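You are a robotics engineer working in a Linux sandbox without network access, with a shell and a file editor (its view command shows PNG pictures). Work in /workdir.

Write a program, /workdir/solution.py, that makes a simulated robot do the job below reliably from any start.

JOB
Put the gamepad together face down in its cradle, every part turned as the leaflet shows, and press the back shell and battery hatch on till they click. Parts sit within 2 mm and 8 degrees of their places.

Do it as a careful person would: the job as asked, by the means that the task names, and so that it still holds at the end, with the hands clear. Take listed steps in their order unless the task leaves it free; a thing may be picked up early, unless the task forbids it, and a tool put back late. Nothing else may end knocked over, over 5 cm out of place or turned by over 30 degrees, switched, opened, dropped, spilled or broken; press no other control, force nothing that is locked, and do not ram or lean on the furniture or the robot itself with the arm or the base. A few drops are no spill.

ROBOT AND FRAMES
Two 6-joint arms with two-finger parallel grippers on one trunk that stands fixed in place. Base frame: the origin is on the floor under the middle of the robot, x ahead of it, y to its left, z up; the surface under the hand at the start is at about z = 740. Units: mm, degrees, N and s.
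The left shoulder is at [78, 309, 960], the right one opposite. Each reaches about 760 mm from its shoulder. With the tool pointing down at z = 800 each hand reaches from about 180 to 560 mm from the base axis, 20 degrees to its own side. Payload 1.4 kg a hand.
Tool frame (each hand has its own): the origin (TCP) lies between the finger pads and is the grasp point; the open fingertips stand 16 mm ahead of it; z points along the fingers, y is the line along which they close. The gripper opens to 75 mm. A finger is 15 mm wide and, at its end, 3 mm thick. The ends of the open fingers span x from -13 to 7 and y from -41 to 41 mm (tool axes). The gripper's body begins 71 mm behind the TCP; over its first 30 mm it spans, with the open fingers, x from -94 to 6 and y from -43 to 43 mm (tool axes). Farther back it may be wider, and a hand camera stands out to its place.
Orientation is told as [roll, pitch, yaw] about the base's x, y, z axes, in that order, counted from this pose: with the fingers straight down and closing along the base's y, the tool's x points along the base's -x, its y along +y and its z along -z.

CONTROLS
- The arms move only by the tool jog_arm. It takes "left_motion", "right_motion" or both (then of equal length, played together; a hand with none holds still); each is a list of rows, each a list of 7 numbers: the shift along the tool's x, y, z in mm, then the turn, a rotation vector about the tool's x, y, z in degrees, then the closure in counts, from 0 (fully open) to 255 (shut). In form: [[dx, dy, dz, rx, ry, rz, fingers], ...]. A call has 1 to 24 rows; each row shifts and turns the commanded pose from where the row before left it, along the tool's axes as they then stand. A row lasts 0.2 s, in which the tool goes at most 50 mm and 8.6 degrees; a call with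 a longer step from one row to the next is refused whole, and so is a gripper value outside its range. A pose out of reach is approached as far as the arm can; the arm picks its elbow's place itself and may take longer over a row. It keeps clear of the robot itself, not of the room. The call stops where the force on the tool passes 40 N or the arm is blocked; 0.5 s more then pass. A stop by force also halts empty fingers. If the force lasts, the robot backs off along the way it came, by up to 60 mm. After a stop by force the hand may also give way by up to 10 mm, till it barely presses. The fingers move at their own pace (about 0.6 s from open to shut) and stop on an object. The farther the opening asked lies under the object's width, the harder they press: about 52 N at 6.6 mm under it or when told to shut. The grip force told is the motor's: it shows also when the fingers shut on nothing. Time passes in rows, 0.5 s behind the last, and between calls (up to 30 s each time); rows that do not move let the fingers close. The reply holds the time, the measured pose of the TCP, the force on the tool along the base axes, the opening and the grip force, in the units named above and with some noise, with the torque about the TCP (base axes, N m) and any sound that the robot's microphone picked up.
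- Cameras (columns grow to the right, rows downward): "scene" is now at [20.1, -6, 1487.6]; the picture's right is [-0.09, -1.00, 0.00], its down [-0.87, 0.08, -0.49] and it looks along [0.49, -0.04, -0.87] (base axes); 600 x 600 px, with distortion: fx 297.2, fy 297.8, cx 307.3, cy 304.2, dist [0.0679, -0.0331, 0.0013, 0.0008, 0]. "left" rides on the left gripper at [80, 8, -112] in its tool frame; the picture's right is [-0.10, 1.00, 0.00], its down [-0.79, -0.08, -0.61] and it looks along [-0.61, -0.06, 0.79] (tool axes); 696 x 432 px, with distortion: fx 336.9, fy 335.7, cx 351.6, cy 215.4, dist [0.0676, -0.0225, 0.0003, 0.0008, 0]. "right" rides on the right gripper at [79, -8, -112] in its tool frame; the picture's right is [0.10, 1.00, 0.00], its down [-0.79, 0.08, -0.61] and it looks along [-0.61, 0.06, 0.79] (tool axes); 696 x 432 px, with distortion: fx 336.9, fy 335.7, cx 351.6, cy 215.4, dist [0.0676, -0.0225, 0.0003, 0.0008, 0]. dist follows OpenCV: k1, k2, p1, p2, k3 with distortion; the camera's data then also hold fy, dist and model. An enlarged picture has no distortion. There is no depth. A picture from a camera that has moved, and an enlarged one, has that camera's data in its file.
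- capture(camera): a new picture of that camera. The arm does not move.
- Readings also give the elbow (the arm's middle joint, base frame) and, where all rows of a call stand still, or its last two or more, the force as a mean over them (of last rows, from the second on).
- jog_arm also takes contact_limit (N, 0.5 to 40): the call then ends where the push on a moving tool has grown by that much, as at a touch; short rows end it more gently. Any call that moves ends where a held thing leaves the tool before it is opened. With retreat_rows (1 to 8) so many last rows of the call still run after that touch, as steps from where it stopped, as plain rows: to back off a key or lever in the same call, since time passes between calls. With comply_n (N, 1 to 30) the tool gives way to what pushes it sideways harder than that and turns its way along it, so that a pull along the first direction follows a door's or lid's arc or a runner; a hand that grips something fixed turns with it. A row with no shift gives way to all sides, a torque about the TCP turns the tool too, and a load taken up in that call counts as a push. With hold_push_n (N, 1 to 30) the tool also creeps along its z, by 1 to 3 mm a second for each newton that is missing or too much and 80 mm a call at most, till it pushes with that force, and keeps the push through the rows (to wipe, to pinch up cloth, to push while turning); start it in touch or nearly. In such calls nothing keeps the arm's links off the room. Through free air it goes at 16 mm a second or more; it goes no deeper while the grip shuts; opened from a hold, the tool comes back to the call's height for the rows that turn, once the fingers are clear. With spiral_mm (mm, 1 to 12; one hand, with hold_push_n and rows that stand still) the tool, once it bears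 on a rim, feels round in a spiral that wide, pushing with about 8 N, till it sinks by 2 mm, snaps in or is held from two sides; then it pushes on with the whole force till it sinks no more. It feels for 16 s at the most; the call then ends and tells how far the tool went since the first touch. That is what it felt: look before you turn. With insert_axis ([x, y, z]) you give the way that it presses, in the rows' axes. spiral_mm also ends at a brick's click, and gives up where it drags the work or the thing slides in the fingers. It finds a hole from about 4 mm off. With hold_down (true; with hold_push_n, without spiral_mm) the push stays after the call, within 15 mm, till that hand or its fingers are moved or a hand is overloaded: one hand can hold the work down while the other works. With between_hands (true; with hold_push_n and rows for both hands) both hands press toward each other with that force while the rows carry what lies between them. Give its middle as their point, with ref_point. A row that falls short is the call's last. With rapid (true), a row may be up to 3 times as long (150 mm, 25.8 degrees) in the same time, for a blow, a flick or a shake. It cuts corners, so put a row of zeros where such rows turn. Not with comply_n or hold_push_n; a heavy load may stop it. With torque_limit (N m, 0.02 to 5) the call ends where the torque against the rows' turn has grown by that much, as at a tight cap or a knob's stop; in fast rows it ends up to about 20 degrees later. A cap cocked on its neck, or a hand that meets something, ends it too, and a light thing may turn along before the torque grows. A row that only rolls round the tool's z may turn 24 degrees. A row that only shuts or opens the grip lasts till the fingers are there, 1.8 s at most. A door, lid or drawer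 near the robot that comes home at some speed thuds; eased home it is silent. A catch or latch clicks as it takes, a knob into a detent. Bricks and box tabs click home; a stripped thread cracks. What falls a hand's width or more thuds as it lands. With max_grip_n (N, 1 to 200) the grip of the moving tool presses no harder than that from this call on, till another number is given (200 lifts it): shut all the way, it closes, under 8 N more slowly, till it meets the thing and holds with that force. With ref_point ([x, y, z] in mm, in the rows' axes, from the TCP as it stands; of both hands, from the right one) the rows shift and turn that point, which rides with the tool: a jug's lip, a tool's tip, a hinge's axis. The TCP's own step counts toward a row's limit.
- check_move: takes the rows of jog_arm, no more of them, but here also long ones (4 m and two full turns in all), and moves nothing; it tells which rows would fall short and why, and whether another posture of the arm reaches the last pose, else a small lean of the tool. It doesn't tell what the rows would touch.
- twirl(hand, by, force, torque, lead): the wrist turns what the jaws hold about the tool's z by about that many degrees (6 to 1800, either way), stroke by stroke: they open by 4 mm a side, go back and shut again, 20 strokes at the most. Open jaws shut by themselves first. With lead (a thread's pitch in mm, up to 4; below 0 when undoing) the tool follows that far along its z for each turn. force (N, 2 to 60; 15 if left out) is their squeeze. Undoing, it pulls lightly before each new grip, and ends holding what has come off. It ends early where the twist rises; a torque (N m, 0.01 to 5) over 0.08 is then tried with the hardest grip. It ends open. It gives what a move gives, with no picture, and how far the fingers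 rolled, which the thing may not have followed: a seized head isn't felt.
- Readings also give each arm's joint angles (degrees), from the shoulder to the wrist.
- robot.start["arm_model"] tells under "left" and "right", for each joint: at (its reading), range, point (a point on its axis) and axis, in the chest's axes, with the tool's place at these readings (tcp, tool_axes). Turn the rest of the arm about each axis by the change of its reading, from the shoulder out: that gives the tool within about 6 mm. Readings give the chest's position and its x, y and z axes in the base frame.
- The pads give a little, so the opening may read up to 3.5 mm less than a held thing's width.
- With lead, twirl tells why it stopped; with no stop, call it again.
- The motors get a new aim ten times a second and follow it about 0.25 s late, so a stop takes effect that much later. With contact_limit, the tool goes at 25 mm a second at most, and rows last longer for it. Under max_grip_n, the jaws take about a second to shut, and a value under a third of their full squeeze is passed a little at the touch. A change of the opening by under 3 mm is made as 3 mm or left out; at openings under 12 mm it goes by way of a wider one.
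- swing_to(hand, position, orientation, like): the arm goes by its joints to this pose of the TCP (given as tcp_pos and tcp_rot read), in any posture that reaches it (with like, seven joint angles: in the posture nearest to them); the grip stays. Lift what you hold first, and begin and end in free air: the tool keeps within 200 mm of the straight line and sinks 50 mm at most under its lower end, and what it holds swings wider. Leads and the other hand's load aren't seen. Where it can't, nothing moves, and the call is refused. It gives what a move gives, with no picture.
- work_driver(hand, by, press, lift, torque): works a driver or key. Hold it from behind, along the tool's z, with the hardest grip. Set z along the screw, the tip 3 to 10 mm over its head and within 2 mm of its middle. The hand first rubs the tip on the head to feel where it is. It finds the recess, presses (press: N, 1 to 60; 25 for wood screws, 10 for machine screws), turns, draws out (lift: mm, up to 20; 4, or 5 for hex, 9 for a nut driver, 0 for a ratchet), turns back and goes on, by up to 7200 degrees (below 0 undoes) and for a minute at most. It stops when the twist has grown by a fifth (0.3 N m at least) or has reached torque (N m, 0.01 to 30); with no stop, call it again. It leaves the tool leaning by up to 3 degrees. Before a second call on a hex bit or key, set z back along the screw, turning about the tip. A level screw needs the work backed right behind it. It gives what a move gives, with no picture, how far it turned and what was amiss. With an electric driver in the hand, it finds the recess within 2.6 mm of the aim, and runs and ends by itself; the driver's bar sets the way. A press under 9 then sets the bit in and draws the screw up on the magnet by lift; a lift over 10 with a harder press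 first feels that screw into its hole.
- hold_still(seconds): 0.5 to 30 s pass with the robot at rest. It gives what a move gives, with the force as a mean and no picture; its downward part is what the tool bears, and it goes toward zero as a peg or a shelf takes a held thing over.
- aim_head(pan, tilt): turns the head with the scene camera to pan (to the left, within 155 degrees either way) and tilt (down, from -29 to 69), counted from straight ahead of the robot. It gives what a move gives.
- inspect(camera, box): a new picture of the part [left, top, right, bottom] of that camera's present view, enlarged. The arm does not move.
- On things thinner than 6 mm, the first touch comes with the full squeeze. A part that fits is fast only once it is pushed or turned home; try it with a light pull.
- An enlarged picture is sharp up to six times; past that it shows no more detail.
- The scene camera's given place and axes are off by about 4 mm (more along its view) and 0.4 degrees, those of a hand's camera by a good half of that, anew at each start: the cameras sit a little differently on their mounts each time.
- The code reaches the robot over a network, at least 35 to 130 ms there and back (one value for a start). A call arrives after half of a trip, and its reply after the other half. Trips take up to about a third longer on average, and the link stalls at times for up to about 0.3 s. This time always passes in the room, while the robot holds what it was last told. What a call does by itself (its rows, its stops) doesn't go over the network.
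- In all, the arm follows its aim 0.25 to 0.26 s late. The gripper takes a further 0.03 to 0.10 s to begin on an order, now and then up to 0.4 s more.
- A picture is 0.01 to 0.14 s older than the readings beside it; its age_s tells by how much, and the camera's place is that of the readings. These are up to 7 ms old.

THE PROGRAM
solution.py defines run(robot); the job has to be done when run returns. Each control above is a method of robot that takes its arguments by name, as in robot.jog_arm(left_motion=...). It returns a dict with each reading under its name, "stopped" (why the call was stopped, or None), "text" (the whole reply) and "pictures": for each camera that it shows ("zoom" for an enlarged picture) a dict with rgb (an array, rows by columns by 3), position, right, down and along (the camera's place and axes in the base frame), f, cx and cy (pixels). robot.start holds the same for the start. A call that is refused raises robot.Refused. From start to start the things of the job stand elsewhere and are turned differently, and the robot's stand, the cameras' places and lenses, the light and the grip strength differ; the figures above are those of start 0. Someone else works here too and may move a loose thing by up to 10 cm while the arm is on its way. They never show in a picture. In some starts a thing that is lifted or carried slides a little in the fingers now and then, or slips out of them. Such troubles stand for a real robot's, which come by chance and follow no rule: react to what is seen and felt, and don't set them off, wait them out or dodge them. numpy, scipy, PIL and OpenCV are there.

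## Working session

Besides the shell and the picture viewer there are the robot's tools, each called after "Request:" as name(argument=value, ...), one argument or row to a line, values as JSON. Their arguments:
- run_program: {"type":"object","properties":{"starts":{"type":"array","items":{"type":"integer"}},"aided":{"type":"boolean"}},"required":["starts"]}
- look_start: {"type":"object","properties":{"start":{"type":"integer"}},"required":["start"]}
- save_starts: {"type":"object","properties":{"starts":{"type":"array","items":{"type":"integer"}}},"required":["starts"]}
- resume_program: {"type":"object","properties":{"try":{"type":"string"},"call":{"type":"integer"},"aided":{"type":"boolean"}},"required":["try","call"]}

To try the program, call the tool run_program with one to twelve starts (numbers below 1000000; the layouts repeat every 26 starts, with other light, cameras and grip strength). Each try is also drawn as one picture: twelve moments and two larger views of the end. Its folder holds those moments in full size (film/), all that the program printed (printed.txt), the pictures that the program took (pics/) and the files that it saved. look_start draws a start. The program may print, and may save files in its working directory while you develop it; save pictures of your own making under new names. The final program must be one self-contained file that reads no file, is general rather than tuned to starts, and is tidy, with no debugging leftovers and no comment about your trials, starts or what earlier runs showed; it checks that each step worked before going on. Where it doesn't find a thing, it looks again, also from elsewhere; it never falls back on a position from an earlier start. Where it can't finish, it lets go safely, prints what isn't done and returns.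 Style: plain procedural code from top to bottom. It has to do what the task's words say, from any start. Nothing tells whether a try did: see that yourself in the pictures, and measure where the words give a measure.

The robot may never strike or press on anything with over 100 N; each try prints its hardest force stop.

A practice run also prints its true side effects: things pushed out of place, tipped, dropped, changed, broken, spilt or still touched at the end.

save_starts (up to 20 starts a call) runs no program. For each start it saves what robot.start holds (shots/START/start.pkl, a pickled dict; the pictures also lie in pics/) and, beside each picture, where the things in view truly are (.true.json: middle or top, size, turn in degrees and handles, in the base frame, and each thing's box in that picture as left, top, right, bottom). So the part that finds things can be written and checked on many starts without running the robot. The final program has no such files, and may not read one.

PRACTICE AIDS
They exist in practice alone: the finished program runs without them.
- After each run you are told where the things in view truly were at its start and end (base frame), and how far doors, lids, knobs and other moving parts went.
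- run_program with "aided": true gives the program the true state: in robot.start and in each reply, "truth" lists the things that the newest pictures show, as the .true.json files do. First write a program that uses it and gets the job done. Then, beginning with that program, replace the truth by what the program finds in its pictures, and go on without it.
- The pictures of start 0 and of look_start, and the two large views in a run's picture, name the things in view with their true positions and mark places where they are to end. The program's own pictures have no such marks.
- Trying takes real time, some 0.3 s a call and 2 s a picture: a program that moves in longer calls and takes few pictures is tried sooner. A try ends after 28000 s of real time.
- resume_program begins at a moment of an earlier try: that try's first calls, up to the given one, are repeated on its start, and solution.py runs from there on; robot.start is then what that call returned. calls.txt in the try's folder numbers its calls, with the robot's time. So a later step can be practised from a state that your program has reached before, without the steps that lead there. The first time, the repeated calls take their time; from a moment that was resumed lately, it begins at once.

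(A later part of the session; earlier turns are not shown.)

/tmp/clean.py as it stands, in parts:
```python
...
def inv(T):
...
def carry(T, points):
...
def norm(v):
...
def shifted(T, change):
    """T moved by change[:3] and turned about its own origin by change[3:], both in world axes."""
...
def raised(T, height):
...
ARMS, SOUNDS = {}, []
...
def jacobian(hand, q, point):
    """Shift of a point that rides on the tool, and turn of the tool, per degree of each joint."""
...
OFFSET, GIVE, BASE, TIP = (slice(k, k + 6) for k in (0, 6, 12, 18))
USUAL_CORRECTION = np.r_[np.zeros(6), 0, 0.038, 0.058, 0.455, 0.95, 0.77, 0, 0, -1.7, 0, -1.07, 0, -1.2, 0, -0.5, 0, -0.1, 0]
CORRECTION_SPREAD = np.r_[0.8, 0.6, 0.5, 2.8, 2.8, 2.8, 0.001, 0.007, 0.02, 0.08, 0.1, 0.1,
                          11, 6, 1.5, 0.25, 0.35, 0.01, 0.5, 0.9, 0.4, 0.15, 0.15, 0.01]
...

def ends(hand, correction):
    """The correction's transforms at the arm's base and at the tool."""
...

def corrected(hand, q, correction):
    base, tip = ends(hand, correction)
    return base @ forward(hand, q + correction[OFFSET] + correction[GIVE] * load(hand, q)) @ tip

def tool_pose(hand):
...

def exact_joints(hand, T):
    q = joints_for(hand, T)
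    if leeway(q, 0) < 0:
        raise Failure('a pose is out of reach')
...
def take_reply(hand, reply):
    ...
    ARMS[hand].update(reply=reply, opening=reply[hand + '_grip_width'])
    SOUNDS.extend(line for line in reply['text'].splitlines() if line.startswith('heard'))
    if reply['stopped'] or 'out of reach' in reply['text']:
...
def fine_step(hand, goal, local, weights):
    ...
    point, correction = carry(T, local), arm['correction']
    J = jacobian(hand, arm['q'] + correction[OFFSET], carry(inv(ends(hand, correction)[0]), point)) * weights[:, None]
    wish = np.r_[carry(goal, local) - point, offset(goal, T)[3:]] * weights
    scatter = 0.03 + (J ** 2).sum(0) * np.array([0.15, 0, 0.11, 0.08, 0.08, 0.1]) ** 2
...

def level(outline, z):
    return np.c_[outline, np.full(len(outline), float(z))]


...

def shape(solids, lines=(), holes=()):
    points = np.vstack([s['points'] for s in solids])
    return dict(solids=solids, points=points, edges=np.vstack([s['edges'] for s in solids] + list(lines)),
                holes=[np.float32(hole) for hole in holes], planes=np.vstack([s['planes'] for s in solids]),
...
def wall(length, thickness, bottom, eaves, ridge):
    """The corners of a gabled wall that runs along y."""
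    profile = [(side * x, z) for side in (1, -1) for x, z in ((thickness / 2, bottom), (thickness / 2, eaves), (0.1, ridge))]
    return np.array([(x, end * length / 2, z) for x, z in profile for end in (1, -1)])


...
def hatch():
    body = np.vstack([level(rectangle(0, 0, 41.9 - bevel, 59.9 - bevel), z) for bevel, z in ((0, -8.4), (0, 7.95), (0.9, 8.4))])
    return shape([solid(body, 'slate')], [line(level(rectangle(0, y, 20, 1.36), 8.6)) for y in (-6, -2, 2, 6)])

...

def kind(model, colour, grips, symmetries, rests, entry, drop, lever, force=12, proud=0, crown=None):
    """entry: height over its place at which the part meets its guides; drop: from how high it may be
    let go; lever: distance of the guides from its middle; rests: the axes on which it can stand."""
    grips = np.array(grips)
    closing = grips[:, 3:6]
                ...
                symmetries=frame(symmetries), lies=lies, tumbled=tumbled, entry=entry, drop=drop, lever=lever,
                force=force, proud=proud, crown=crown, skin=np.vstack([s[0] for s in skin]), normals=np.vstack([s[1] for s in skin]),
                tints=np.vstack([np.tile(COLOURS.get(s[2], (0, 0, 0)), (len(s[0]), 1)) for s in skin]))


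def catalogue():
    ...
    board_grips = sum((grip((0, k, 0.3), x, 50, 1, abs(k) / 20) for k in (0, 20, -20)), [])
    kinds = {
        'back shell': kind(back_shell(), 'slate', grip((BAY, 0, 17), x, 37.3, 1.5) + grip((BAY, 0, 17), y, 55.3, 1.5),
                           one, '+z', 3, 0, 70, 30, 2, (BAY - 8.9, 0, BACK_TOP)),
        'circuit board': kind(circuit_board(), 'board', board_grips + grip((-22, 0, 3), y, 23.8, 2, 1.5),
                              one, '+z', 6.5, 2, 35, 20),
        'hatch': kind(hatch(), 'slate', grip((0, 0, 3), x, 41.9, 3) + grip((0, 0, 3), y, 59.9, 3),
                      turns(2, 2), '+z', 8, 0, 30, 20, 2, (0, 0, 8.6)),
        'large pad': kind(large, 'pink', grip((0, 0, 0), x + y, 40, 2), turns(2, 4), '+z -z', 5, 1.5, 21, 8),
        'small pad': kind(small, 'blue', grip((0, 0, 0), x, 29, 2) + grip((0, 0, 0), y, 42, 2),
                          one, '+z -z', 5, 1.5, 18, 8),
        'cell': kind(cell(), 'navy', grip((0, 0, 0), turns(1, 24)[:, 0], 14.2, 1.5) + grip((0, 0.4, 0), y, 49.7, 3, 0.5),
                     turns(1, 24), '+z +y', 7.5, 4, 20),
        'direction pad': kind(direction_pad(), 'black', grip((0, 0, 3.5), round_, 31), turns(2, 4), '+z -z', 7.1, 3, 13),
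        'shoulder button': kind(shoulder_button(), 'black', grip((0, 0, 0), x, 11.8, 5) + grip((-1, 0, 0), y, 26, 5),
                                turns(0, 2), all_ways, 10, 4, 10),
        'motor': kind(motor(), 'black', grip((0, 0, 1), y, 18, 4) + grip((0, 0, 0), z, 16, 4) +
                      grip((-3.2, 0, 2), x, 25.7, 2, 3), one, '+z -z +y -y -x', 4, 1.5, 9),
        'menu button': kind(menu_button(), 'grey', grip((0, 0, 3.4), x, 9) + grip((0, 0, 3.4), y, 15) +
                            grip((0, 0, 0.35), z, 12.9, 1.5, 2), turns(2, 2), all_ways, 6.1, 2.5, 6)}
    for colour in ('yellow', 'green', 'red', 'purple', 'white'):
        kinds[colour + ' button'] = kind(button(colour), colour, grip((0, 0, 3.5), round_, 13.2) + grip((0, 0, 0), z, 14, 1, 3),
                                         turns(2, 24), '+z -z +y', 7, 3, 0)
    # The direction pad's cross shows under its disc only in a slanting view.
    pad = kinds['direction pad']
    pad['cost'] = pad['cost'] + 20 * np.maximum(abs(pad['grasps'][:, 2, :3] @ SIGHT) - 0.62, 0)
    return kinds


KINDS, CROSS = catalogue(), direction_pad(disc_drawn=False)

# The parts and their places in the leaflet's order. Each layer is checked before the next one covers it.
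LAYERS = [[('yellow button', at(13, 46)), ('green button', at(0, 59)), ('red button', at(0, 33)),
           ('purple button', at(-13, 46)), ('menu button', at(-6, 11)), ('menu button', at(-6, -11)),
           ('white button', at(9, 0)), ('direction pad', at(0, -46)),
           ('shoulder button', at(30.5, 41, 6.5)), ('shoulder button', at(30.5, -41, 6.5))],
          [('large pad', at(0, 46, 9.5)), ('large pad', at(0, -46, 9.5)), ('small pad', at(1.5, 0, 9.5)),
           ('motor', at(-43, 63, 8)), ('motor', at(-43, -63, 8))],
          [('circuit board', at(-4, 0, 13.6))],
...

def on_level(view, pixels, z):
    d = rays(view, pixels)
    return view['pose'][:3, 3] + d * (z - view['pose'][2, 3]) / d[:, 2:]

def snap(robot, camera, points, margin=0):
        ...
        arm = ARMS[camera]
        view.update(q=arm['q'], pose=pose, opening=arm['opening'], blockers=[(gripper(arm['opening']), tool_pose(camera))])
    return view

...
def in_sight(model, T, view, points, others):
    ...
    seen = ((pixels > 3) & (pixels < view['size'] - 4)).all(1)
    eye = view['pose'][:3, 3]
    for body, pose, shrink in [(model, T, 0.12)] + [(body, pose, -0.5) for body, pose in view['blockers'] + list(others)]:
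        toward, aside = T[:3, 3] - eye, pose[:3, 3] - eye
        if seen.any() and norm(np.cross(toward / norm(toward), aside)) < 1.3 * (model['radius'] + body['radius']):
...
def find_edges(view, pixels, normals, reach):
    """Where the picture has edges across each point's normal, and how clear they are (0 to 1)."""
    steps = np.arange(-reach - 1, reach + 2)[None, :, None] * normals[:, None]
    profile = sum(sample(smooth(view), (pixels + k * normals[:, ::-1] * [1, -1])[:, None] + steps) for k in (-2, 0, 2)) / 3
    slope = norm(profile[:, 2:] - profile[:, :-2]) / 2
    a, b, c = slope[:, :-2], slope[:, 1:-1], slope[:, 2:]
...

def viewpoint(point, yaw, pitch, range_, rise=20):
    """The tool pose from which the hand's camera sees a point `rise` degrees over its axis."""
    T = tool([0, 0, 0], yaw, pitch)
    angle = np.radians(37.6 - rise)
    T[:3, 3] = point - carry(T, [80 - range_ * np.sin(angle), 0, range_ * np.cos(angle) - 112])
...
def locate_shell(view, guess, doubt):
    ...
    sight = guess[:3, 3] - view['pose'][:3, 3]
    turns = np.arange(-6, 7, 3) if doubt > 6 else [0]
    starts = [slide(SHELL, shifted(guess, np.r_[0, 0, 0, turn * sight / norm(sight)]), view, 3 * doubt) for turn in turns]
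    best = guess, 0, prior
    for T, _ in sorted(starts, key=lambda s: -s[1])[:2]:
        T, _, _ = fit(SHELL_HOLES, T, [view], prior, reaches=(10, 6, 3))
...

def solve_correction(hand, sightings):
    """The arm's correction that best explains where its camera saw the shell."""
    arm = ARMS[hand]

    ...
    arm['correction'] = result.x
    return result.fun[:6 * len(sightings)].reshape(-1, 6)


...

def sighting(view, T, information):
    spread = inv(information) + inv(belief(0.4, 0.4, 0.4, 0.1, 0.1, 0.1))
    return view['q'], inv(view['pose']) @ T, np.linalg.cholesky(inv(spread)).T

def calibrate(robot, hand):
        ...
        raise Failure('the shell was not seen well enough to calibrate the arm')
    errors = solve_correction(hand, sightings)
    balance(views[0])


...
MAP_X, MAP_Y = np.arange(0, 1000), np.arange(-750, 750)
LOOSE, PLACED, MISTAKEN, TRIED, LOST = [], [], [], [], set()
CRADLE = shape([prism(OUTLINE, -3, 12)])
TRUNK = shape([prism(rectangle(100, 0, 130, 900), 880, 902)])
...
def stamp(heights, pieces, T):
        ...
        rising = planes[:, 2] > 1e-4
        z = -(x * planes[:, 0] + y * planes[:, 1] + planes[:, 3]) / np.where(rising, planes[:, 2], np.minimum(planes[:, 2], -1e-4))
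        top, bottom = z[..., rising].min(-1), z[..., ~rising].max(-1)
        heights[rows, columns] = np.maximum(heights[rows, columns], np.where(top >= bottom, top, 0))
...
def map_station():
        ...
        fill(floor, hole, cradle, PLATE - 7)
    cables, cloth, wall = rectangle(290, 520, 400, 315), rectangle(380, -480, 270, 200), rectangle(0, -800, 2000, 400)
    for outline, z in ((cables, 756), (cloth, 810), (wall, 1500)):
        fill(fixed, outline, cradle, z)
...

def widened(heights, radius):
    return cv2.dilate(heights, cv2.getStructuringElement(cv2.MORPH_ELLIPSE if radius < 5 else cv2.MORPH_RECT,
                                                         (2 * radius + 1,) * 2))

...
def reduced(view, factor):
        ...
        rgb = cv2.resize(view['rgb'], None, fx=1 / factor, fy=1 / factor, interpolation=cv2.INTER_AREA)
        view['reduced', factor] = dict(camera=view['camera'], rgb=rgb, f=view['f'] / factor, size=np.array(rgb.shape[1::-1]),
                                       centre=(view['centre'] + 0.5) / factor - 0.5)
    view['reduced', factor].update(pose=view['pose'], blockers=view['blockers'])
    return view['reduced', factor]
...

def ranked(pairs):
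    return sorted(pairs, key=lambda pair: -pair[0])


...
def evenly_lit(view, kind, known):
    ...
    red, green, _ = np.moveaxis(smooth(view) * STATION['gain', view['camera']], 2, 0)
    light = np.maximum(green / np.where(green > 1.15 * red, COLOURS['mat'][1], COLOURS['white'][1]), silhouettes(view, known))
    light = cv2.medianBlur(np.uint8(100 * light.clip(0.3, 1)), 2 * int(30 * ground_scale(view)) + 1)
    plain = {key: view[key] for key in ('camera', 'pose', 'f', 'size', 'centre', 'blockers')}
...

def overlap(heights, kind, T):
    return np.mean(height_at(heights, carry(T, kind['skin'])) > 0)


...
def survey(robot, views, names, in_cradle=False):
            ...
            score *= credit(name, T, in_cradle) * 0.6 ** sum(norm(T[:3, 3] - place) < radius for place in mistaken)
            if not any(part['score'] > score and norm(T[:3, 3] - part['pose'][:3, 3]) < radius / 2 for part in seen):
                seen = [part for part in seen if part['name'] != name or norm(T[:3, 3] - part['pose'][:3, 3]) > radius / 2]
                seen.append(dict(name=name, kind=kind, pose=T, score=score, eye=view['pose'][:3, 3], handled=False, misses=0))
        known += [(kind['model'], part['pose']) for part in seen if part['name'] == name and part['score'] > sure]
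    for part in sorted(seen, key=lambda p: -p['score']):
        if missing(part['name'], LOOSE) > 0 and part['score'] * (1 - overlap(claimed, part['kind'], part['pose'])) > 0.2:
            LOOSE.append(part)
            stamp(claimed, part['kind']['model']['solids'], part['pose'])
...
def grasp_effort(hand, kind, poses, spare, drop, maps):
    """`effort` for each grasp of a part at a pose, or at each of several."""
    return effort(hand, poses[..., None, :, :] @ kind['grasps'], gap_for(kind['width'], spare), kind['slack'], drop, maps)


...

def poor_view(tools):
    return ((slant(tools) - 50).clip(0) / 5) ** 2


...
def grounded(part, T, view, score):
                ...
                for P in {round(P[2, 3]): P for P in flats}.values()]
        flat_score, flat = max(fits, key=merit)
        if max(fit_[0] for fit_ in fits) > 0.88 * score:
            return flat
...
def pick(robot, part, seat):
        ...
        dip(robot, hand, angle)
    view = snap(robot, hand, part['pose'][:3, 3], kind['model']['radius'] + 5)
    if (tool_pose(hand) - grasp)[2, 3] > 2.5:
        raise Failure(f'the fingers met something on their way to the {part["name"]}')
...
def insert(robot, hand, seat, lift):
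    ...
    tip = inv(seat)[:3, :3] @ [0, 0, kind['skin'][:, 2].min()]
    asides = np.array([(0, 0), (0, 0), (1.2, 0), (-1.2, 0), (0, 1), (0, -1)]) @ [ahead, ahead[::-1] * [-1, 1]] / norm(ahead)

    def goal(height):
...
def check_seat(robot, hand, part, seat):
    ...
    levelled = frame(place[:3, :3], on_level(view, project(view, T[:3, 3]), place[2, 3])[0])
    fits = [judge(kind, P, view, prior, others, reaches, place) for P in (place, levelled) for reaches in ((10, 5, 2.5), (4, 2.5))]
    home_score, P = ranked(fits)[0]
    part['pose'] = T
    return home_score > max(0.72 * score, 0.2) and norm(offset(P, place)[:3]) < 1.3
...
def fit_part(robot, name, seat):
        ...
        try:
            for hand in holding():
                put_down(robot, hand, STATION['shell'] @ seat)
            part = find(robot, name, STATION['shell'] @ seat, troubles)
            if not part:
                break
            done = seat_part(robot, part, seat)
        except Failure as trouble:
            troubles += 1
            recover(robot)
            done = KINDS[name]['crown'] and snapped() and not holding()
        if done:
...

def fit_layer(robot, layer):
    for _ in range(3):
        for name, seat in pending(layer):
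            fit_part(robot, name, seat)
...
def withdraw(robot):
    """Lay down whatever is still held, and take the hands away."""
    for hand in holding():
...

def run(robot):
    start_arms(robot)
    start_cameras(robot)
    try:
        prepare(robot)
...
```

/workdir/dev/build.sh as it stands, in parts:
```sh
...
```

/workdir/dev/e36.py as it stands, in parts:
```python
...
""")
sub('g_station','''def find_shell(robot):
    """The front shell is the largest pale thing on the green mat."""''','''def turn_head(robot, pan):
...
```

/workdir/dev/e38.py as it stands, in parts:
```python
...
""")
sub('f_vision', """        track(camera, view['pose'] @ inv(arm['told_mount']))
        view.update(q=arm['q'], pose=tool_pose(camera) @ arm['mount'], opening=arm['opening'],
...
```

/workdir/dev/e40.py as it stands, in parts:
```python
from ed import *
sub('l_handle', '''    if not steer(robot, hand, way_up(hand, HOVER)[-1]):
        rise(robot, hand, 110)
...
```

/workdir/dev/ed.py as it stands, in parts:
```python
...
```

```bash
cd /workdir/dev; cat > e41.py <<'EOF'
from ed import *
import re
sub('b_arm', '''USUAL_CORRECTION = np.r_[np.zeros(6), 0, 0.038, 0.058, 0.455, 0.95, 0.77, 0, 0, -1.7, 0, -1.07, 0, -1.2, 0, -0.5, 0, -0.1, 0]
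''', '''USUAL_CORRECTION = np.r_[0, 0, 0, 0, 0, 0, 0, 0.038, 0.058, 0.455, 0.95, 0.77,
                         0, 0, -1.7, 0, -1.07, 0, -1.2, 0, -0.5, 0, -0.1, 0]
''', '''SOUNDS.extend(line for line in reply['text'].splitlines() if line.startswith('heard'))''',
'''SOUNDS.extend(text for text in reply['text'].splitlines() if text.startswith('heard'))''',
'''def corrected(hand, q, correction):
''', '''def corrected(hand, q, correction):
    """The tool's true pose at these readings of the joints."""
''', '''def exact_joints(hand, T):
''', '''def exact_joints(hand, T):
    """Joint angles that bring the tool truly to T, with the give under load."""
''', '''def ends(hand''', '''def end_transforms(hand''', '''= ends(hand, correction)''', '''= end_transforms(hand, correction)''',
'''    J = jacobian(hand, arm['q'] + correction[OFFSET], carry(inv(ends(hand, correction)[0]), point)) * weights[:, None]
''', '''    base, _ = end_transforms(hand, correction)
    J = jacobian(hand, arm['q'] + correction[OFFSET], carry(inv(base), point)) * weights[:, None]
''')
sub('e_parts', '''    profile = [(side * x, z) for side in (1, -1) for x, z in ((thickness / 2, bottom), (thickness / 2, eaves), (0.1, ridge))]
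    return np.array([(x, end * length / 2, z) for x, z in profile for end in (1, -1)])
''', '''    profile = (thickness / 2, bottom), (thickness / 2, eaves), (0.1, ridge)
    return np.array([(side * x, end * length / 2, z) for side in (1, -1) for x, z in profile for end in (1, -1)])
''', '''    body = np.vstack([level(rectangle(0, 0, 41.9 - bevel, 59.9 - bevel), z) for bevel, z in ((0, -8.4), (0, 7.95), (0.9, 8.4))])
''', '''    profile = (0, -8.4), (0, 7.95), (0.9, 8.4)
    body = np.vstack([level(rectangle(0, 0, 41.9 - bevel, 59.9 - bevel), z) for bevel, z in profile])
''', '''def kind(model, colour, grips, symmetries, rests, entry, drop, lever, force=12, proud=0, crown=None):
    """entry: height over its place at which the part meets its guides; drop: from how high it may be
    let go; lever: distance of the guides from its middle; rests: the axes on which it can stand."""
''', '''def describe(model, colour, grips, symmetries, rests, entry, drop, lever, force=12, proud=0, crown=None):
    """A kind of part. rests: the axes on which it can stand; entry: height over its place at which it
    meets its guides; drop: from how high it may be let go; lever: distance of the guides from its middle;
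    force: of the grip; proud: how high it stands till it is pressed home; crown: where to press it."""
''', '''                force=force, proud=proud, crown=crown, skin=np.vstack([s[0] for s in skin]), normals=np.vstack([s[1] for s in skin]),
''', '''                force=force, proud=proud, crown=crown,
                skin=np.vstack([s[0] for s in skin]), normals=np.vstack([s[1] for s in skin]),
''')
between('e_parts', "    kinds = {\n", "    # The direction pad's cross", '''    kinds = {
        'back shell': describe(
            back_shell(), 'slate', grip((BAY, 0, 17), x, 37.3, 1.5) + grip((BAY, 0, 17), y, 55.3, 1.5),
            one, '+z', entry=3, drop=0, lever=70, force=30, proud=2, crown=(BAY - 8.9, 0, BACK_TOP)),
        'circuit board': describe(
            circuit_board(), 'board', board_grips + grip((-22, 0, 3), y, 23.8, 2, 1.5),
            one, '+z', entry=6.5, drop=2, lever=35, force=20),
        'hatch': describe(
            hatch(), 'slate', grip((0, 0, 3), x, 41.9, 3) + grip((0, 0, 3), y, 59.9, 3),
            turns(2, 2), '+z', entry=8, drop=0, lever=30, force=20, proud=2, crown=(0, 0, 8.6)),
        'large pad': describe(
            large, 'pink', grip((0, 0, 0), x + y, 40, 2),
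            turns(2, 4), '+z -z', entry=5, drop=1.5, lever=21, force=8),
        'small pad': describe(
            small, 'blue', grip((0, 0, 0), x, 29, 2) + grip((0, 0, 0), y, 42, 2),
            one, '+z -z', entry=5, drop=1.5, lever=18, force=8),
        'cell': describe(
            cell(), 'navy', grip((0, 0, 0), turns(1, 24)[:, 0], 14.2, 1.5) + grip((0, 0.4, 0), y, 49.7, 3, 0.5),
            turns(1, 24), '+z +y', entry=7.5, drop=4, lever=20),
        'direction pad': describe(
            direction_pad(), 'black', grip((0, 0, 3.5), round_, 31),
            turns(2, 4), '+z -z', entry=7.1, drop=3, lever=13),
        'shoulder button': describe(
            shoulder_button(), 'black', grip((0, 0, 0), x, 11.8, 5) + grip((-1, 0, 0), y, 26, 5),
            turns(0, 2), all_ways, entry=10, drop=4, lever=10),
        'motor': describe(
            motor(), 'black', grip((0, 0, 1), y, 18, 4) + grip((0, 0, 0), z, 16, 4) + grip((-3.2, 0, 2), x, 25.7, 2, 3),
            one, '+z -z +y -y -x', entry=4, drop=1.5, lever=9),
        'menu button': describe(
            menu_button(), 'grey',
            grip((0, 0, 3.4), x, 9) + grip((0, 0, 3.4), y, 15) + grip((0, 0, 0.35), z, 12.9, 1.5, 2),
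            turns(2, 2), all_ways, entry=6.1, drop=2.5, lever=6)}
    for colour in ('yellow', 'green', 'red', 'purple', 'white'):
        kinds[colour + ' button'] = describe(
            button(colour), colour, grip((0, 0, 3.5), round_, 13.2) + grip((0, 0, 0), z, 14, 1, 3),
            turns(2, 24), '+z -z +y', entry=7, drop=3, lever=0)
''')
sub('c_shapes', '''def level(outline, z):
''', '''def level(outline, z):
    """A flat outline's points at a height."""
''', '''def shape(solids, lines=(), holes=()):
''', '''def shape(solids, lines=(), holes=()):
    """A model made of convex pieces, lines drawn on them, and the outlines of its holes."""
''')
sub('f_vision', '''        view.update(q=arm['q'], pose=pose, opening=arm['opening'], blockers=[(gripper(arm['opening']), tool_pose(camera))])
''', '''        view.update(q=arm['q'], pose=pose, opening=arm['opening'])
        view['blockers'].append((gripper(arm['opening']), tool_pose(camera)))
''', '''    eye = view['pose'][:3, 3]
    for body, pose, shrink in [(model, T, 0.12)] + [(body, pose, -0.5) for body, pose in view['blockers'] + list(others)]:
''', '''    eye, others = view['pose'][:3, 3], view['blockers'] + list(others)
    for body, pose, shrink in [(model, T, 0.12)] + [(body, pose, -0.5) for body, pose in others]:
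''', '''    steps = np.arange(-reach - 1, reach + 2)[None, :, None] * normals[:, None]
    profile = sum(sample(smooth(view), (pixels + k * normals[:, ::-1] * [1, -1])[:, None] + steps) for k in (-2, 0, 2)) / 3
''', '''    steps, along = np.arange(-reach - 1, reach + 2)[None, :, None] * normals[:, None], normals[:, ::-1] * [1, -1]
    profile = sum(sample(smooth(view), (pixels + k * along)[:, None] + steps) for k in (-2, 0, 2)) / 3
''', '''def on_level(view, pixels, z):
''', '''def on_level(view, pixels, z):
    """Where the lines of sight through pixels meet a height."""
''')
sub('g_station', '''def viewpoint(point, yaw, pitch, range_, rise=20):
    """The tool pose from which the hand's camera sees a point `rise` degrees over its axis."""''', '''def viewpoint(point, yaw, pitch, range_, over):
    """The tool pose from which the hand's camera sees a point so many degrees over its axis."""''', '37.6 - rise', '37.6 - over',
'''    turns = np.arange(-6, 7, 3) if doubt > 6 else [0]
    starts = [slide(SHELL, shifted(guess, np.r_[0, 0, 0, turn * sight / norm(sight)]), view, 3 * doubt) for turn in turns]
''', '''    starts = [slide(SHELL, shifted(guess, np.r_[0, 0, 0, turn * sight / norm(sight)]), view, 3 * doubt)
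              for turn in (np.arange(-6, 7, 3) if doubt > 6 else [0])]
''', '''    """The arm's correction that best explains where its camera saw the shell."""''', '''    """Find the arm's correction that best explains where its camera saw the shell."""''',
'''    return result.fun[:6 * len(sightings)].reshape(-1, 6)
''', '''    note('solved', rms=result.fun[:6 * len(sightings)].reshape(-1, 6).std(0))
''', '''    errors = solve_correction(hand, sightings)
    note('calibrated', hand, correction=arm['correction'], rms=errors.std(0))
''', '''    solve_correction(hand, sightings)
    note('calibrated', hand, correction=arm['correction'])
''', '''def sighting(view, T, information):
''', '''def sighting(view, T, information):
    """The joint angles, the shell's pose before the camera, and the weight of that measurement."""
''')
sub('h_map', '''        z = -(x * planes[:, 0] + y * planes[:, 1] + planes[:, 3]) / np.where(rising, planes[:, 2], np.minimum(planes[:, 2], -1e-4))
''', '''        upward = np.where(rising, planes[:, 2], np.minimum(planes[:, 2], -1e-4))
        z = -(x * planes[:, 0] + y * planes[:, 1] + planes[:, 3]) / upward
''', '''cables, cloth, wall = ''', '''cables, cloth, edge = ''', '(wall, 1500)', '(edge, 1500)',
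'''LOOSE, PLACED, MISTAKEN, TRIED, LOST = [], [], [], [], set()
''', '''LOOSE, PLACED = [], []  # parts that lie about, and parts in their places (posed in the shell's frame)
MISTAKEN, LOST = [], set()  # places where a part was wrongly thought to be, and kinds of which one went astray
TRIED = []  # tool poses that were already tried for the part at hand
''', '''def widened(heights, radius):
''', '''def widened(heights, radius):
    """A map with everything on it grown sideways."""
''')
sub('i_find', '''        view['reduced', factor] = dict(camera=view['camera'], rgb=rgb, f=view['f'] / factor, size=np.array(rgb.shape[1::-1]),
                                       centre=(view['centre'] + 0.5) / factor - 0.5)
''', '''        view['reduced', factor] = dict(camera=view['camera'], rgb=rgb, size=np.array(rgb.shape[1::-1]),
                                       f=view['f'] / factor, centre=(view['centre'] + 0.5) / factor - 0.5)
''', '''    light = np.maximum(green / np.where(green > 1.15 * red, COLOURS['mat'][1], COLOURS['white'][1]), silhouettes(view, known))
''', '''    light = green / np.where(green > 1.15 * red, COLOURS['mat'][1], COLOURS['white'][1])
    light = np.maximum(light, silhouettes(view, known))
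''', '''            if not any(part['score'] > score and norm(T[:3, 3] - part['pose'][:3, 3]) < radius / 2 for part in seen):
                seen = [part for part in seen if part['name'] != name or norm(T[:3, 3] - part['pose'][:3, 3]) > radius / 2]
                seen.append(dict(name=name, kind=kind, pose=T, score=score, eye=view['pose'][:3, 3], handled=False, misses=0))
''', '''            apart = [norm(T[:3, 3] - part['pose'][:3, 3]) > radius / 2 for part in seen]
            if all(far or part['score'] <= score for part, far in zip(seen, apart)):
                seen = [part for part, far in zip(seen, apart) if far or part['name'] != name]
                seen.append(dict(name=name, kind=kind, pose=T, score=score, eye=view['pose'][:3, 3],
                                 handled=False, misses=0))
''', '''        if missing(part['name'], LOOSE) > 0 and part['score'] * (1 - overlap(claimed, part['kind'], part['pose'])) > 0.2:
''', '''        free = 1 - overlap(claimed, part['kind'], part['pose'])
        if missing(part['name'], LOOSE) > 0 and part['score'] * free > 0.2:
''', '''def overlap(heights, kind, T):
''', '''def overlap(heights, kind, T):
    """The share of a part that lies over what is marked on a map."""
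''', '''def ranked(pairs):
''', '''def ranked(pairs):
    """Pairs of a score and a result, the best first."""
''')
sub('j_plan', '''    return effort(hand, poses[..., None, :, :] @ kind['grasps'], gap_for(kind['width'], spare), kind['slack'], drop, maps)
''', '''    tools = poses[..., None, :, :] @ kind['grasps']
    return effort(hand, tools, gap_for(kind['width'], spare), kind['slack'], drop, maps)
''', '''def poor_view(tools):
''', '''def poor_view(tools):
    """The effort that is added where the camera would see the fingertips at a flat angle."""
''')
sub('l_handle', '''        flat_score, flat = max(fits, key=merit)
''', '''        _, flat = max(fits, key=merit)
''', '''max(fit_[0] for fit_ in fits)''', '''max(result[0] for result in fits)''',
'''    view = snap(robot, hand, part['pose'][:3, 3], kind['model']['radius'] + 5)
    note('before closing', view=view, items''', '''    note('before closing', view=snap(robot, hand, part['pose'][:3, 3], kind['model']['radius'] + 5), items''',
'''    asides = np.array([(0, 0), (0, 0), (1.2, 0), (-1.2, 0), (0, 1), (0, -1)]) @ [ahead, ahead[::-1] * [-1, 1]] / norm(ahead)
''', '''    axes = np.array([ahead, ahead[::-1] * [-1, 1]]) / norm(ahead)
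    asides = [(0, 0), (0, 0), (1.2, 0), (-1.2, 0), (0, 1), (0, -1)] @ axes
''', '''    fits = [judge(kind, P, view, prior, others, reaches, place) for P in (place, levelled) for reaches in ((10, 5, 2.5), (4, 2.5))]
''', '''    fits = [judge(kind, P, view, prior, others, reaches, place)
            for P in (place, levelled) for reaches in ((10, 5, 2.5), (4, 2.5))]
''', '''        except Failure as trouble:
            note(''', '''        except Failure as trouble:  # note
            note(''', '''def fit_layer(robot, layer):
''', '''def fit_layer(robot, layer):
    """Fit a layer's parts in turn, then check them all and fit again those that are out of place."""
''')
sub('m_run', '''        except Failure as trouble:
            note(''', '''        except Failure as trouble:  # note
            note(''', '''    for hand in holding():
        with contextlib.suppress(Failure):
            put_down(robot, hand, STATION['shell'] @ dict(STEPS)[ARMS[hand]['held']['name']])
''', '''    for hand in holding():
        try:
            put_down(robot, hand, STATION['shell'] @ dict(STEPS)[ARMS[hand]['held']['name']])
        except Failure:
            recover(robot)
    for hand in holding():
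        with contextlib.suppress(Failure):
            glide(robot, hand, [raised(tool_pose(hand), clearance(hand, tool_pose(hand), obstacle_map())[0] + 1)], 5)
            let_go(robot, hand, ARMS[hand]['held'])
''', '''    """Lay down whatever is still held, and take the hands away."""''', '''    """Lay down whatever is still held, on the mat or else straight below, and take the hands away."""''',
'''def run(robot):
''', '''def run(robot):
    for record in (ARMS, SOUNDS, STATION, LOOSE, PLACED, MISTAKEN, LOST, TRIED):
        record.clear()
''', '''    except Failure as trouble:
        print(''', '''    except (Failure, robot.Refused) as trouble:
        print(''')
EOF
python3 e41.py; cd ..; python3 dev/final.py /tmp/clean.py; grep -n "ends(" src/*.py dev/hook.py | head; cat dev/hook.py | head -30 | cut -c1-250
python3 - <<'EOF'
import importlib.util, numpy as np, glob, time
def load(text):
    d={}; exec(compile(text,'x','exec'),d); return d
old=load(''.join(open(f).read() for f in sorted(glob.glob('/workdir/src_040/*.py')))); t=time.time(); new=load(open('/tmp/clean.py').read()); print('import',time.time()-t)
for n in old['KINDS']:
    a,b=old['KINDS'][n],new['KINDS'][n]
    for k in a:
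        if k=='model': assert np.allclose(a[k]['edges'],b[k]['edges']),(n,k)
        elif isinstance(a[k],np.ndarray): assert np.allclose(a[k],b[k]),(n,k)
        else: assert a[k]==b[k],(n,k)
assert np.allclose(old['USUAL_CORRECTION'],new['USUAL_CORRECTION']); print(list(old['KINDS'])==list(new['KINDS']))
EOF
```

```text
unused globals: set()
2213 lines
# ---- development hook
import pickle, time, traceback
np.set_printoptions(precision=2, suppress=True, linewidth=220)
LOGF = open('notes.txt', 'w'); VIEWS = []; T0 = time.time(); NOTES = []; CALLS = [0]
def plain(view):
    v = {k: view[k] for k in ('camera', 'pose', 'f', 'size', 'centre', 'q', 'lash', 'opening', 'n', 'tool', 'call') if k in view}
    return v
def fmt(v):
    if isinstance(v, np.ndarray) and v.shape == (4, 4): return fmt(np.r_[v[:3, 3], rotvec(v[:3, :3])])
    if isinstance(v, np.ndarray): return '[' + ' '.join(f'{x:.2f}'.rstrip('0').rstrip('.') for x in v.ravel()) + ']'
    if isinstance(v, (float, np.floating)): return f'{v:.2f}'
    return str(v)
def note(*words, view=None, items=(), **kw):
    names = {id(m): n for n, m in MODEL_NAMES().items()}
    if view is not None and 'n' in view: NOTES.append((view['n'], words, [(names.get(id(m)), T) for m, T in items]))
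    print(f"c{CALLS[0]}", *map(fmt, words), *([f"#{view['n']}"] if view is not None and 'n' in view else []), *[f'{k}={fmt(v)}' for k, v in kw.items()], flush=True, file=LOGF)
def MODEL_NAMES():
    out = {'shell': SHELL, 'holes': SHELL_HOLES}
    for n, k in globals().get('KINDS', {}).items(): out[n] = k['model']
    return out
_snap = snap
def snap(robot, camera, *a, **kw):
    view = _snap(robot, camera, *a, **kw); view['n'] = len(VIEWS); view['call'] = CALLS[0]
    if camera in SIDE: view['tool'] = tool_pose(camera)
    VIEWS.append(plain(view)); return view
MOVES = []
_command = command
def command(robot, hand, aims, **kw):
    q0, a0 = ARMS[hand]['q'].copy(), inverse(hand, ARMS[hand]['aim'])
    ok = _command(robot, hand, aims, **kw); r = ARMS[hand]['reply']
import 1.0987200736999512
True
```

```bash
cd /workdir; dev/build.sh dev/r1.py
```

```text
(no output)
```

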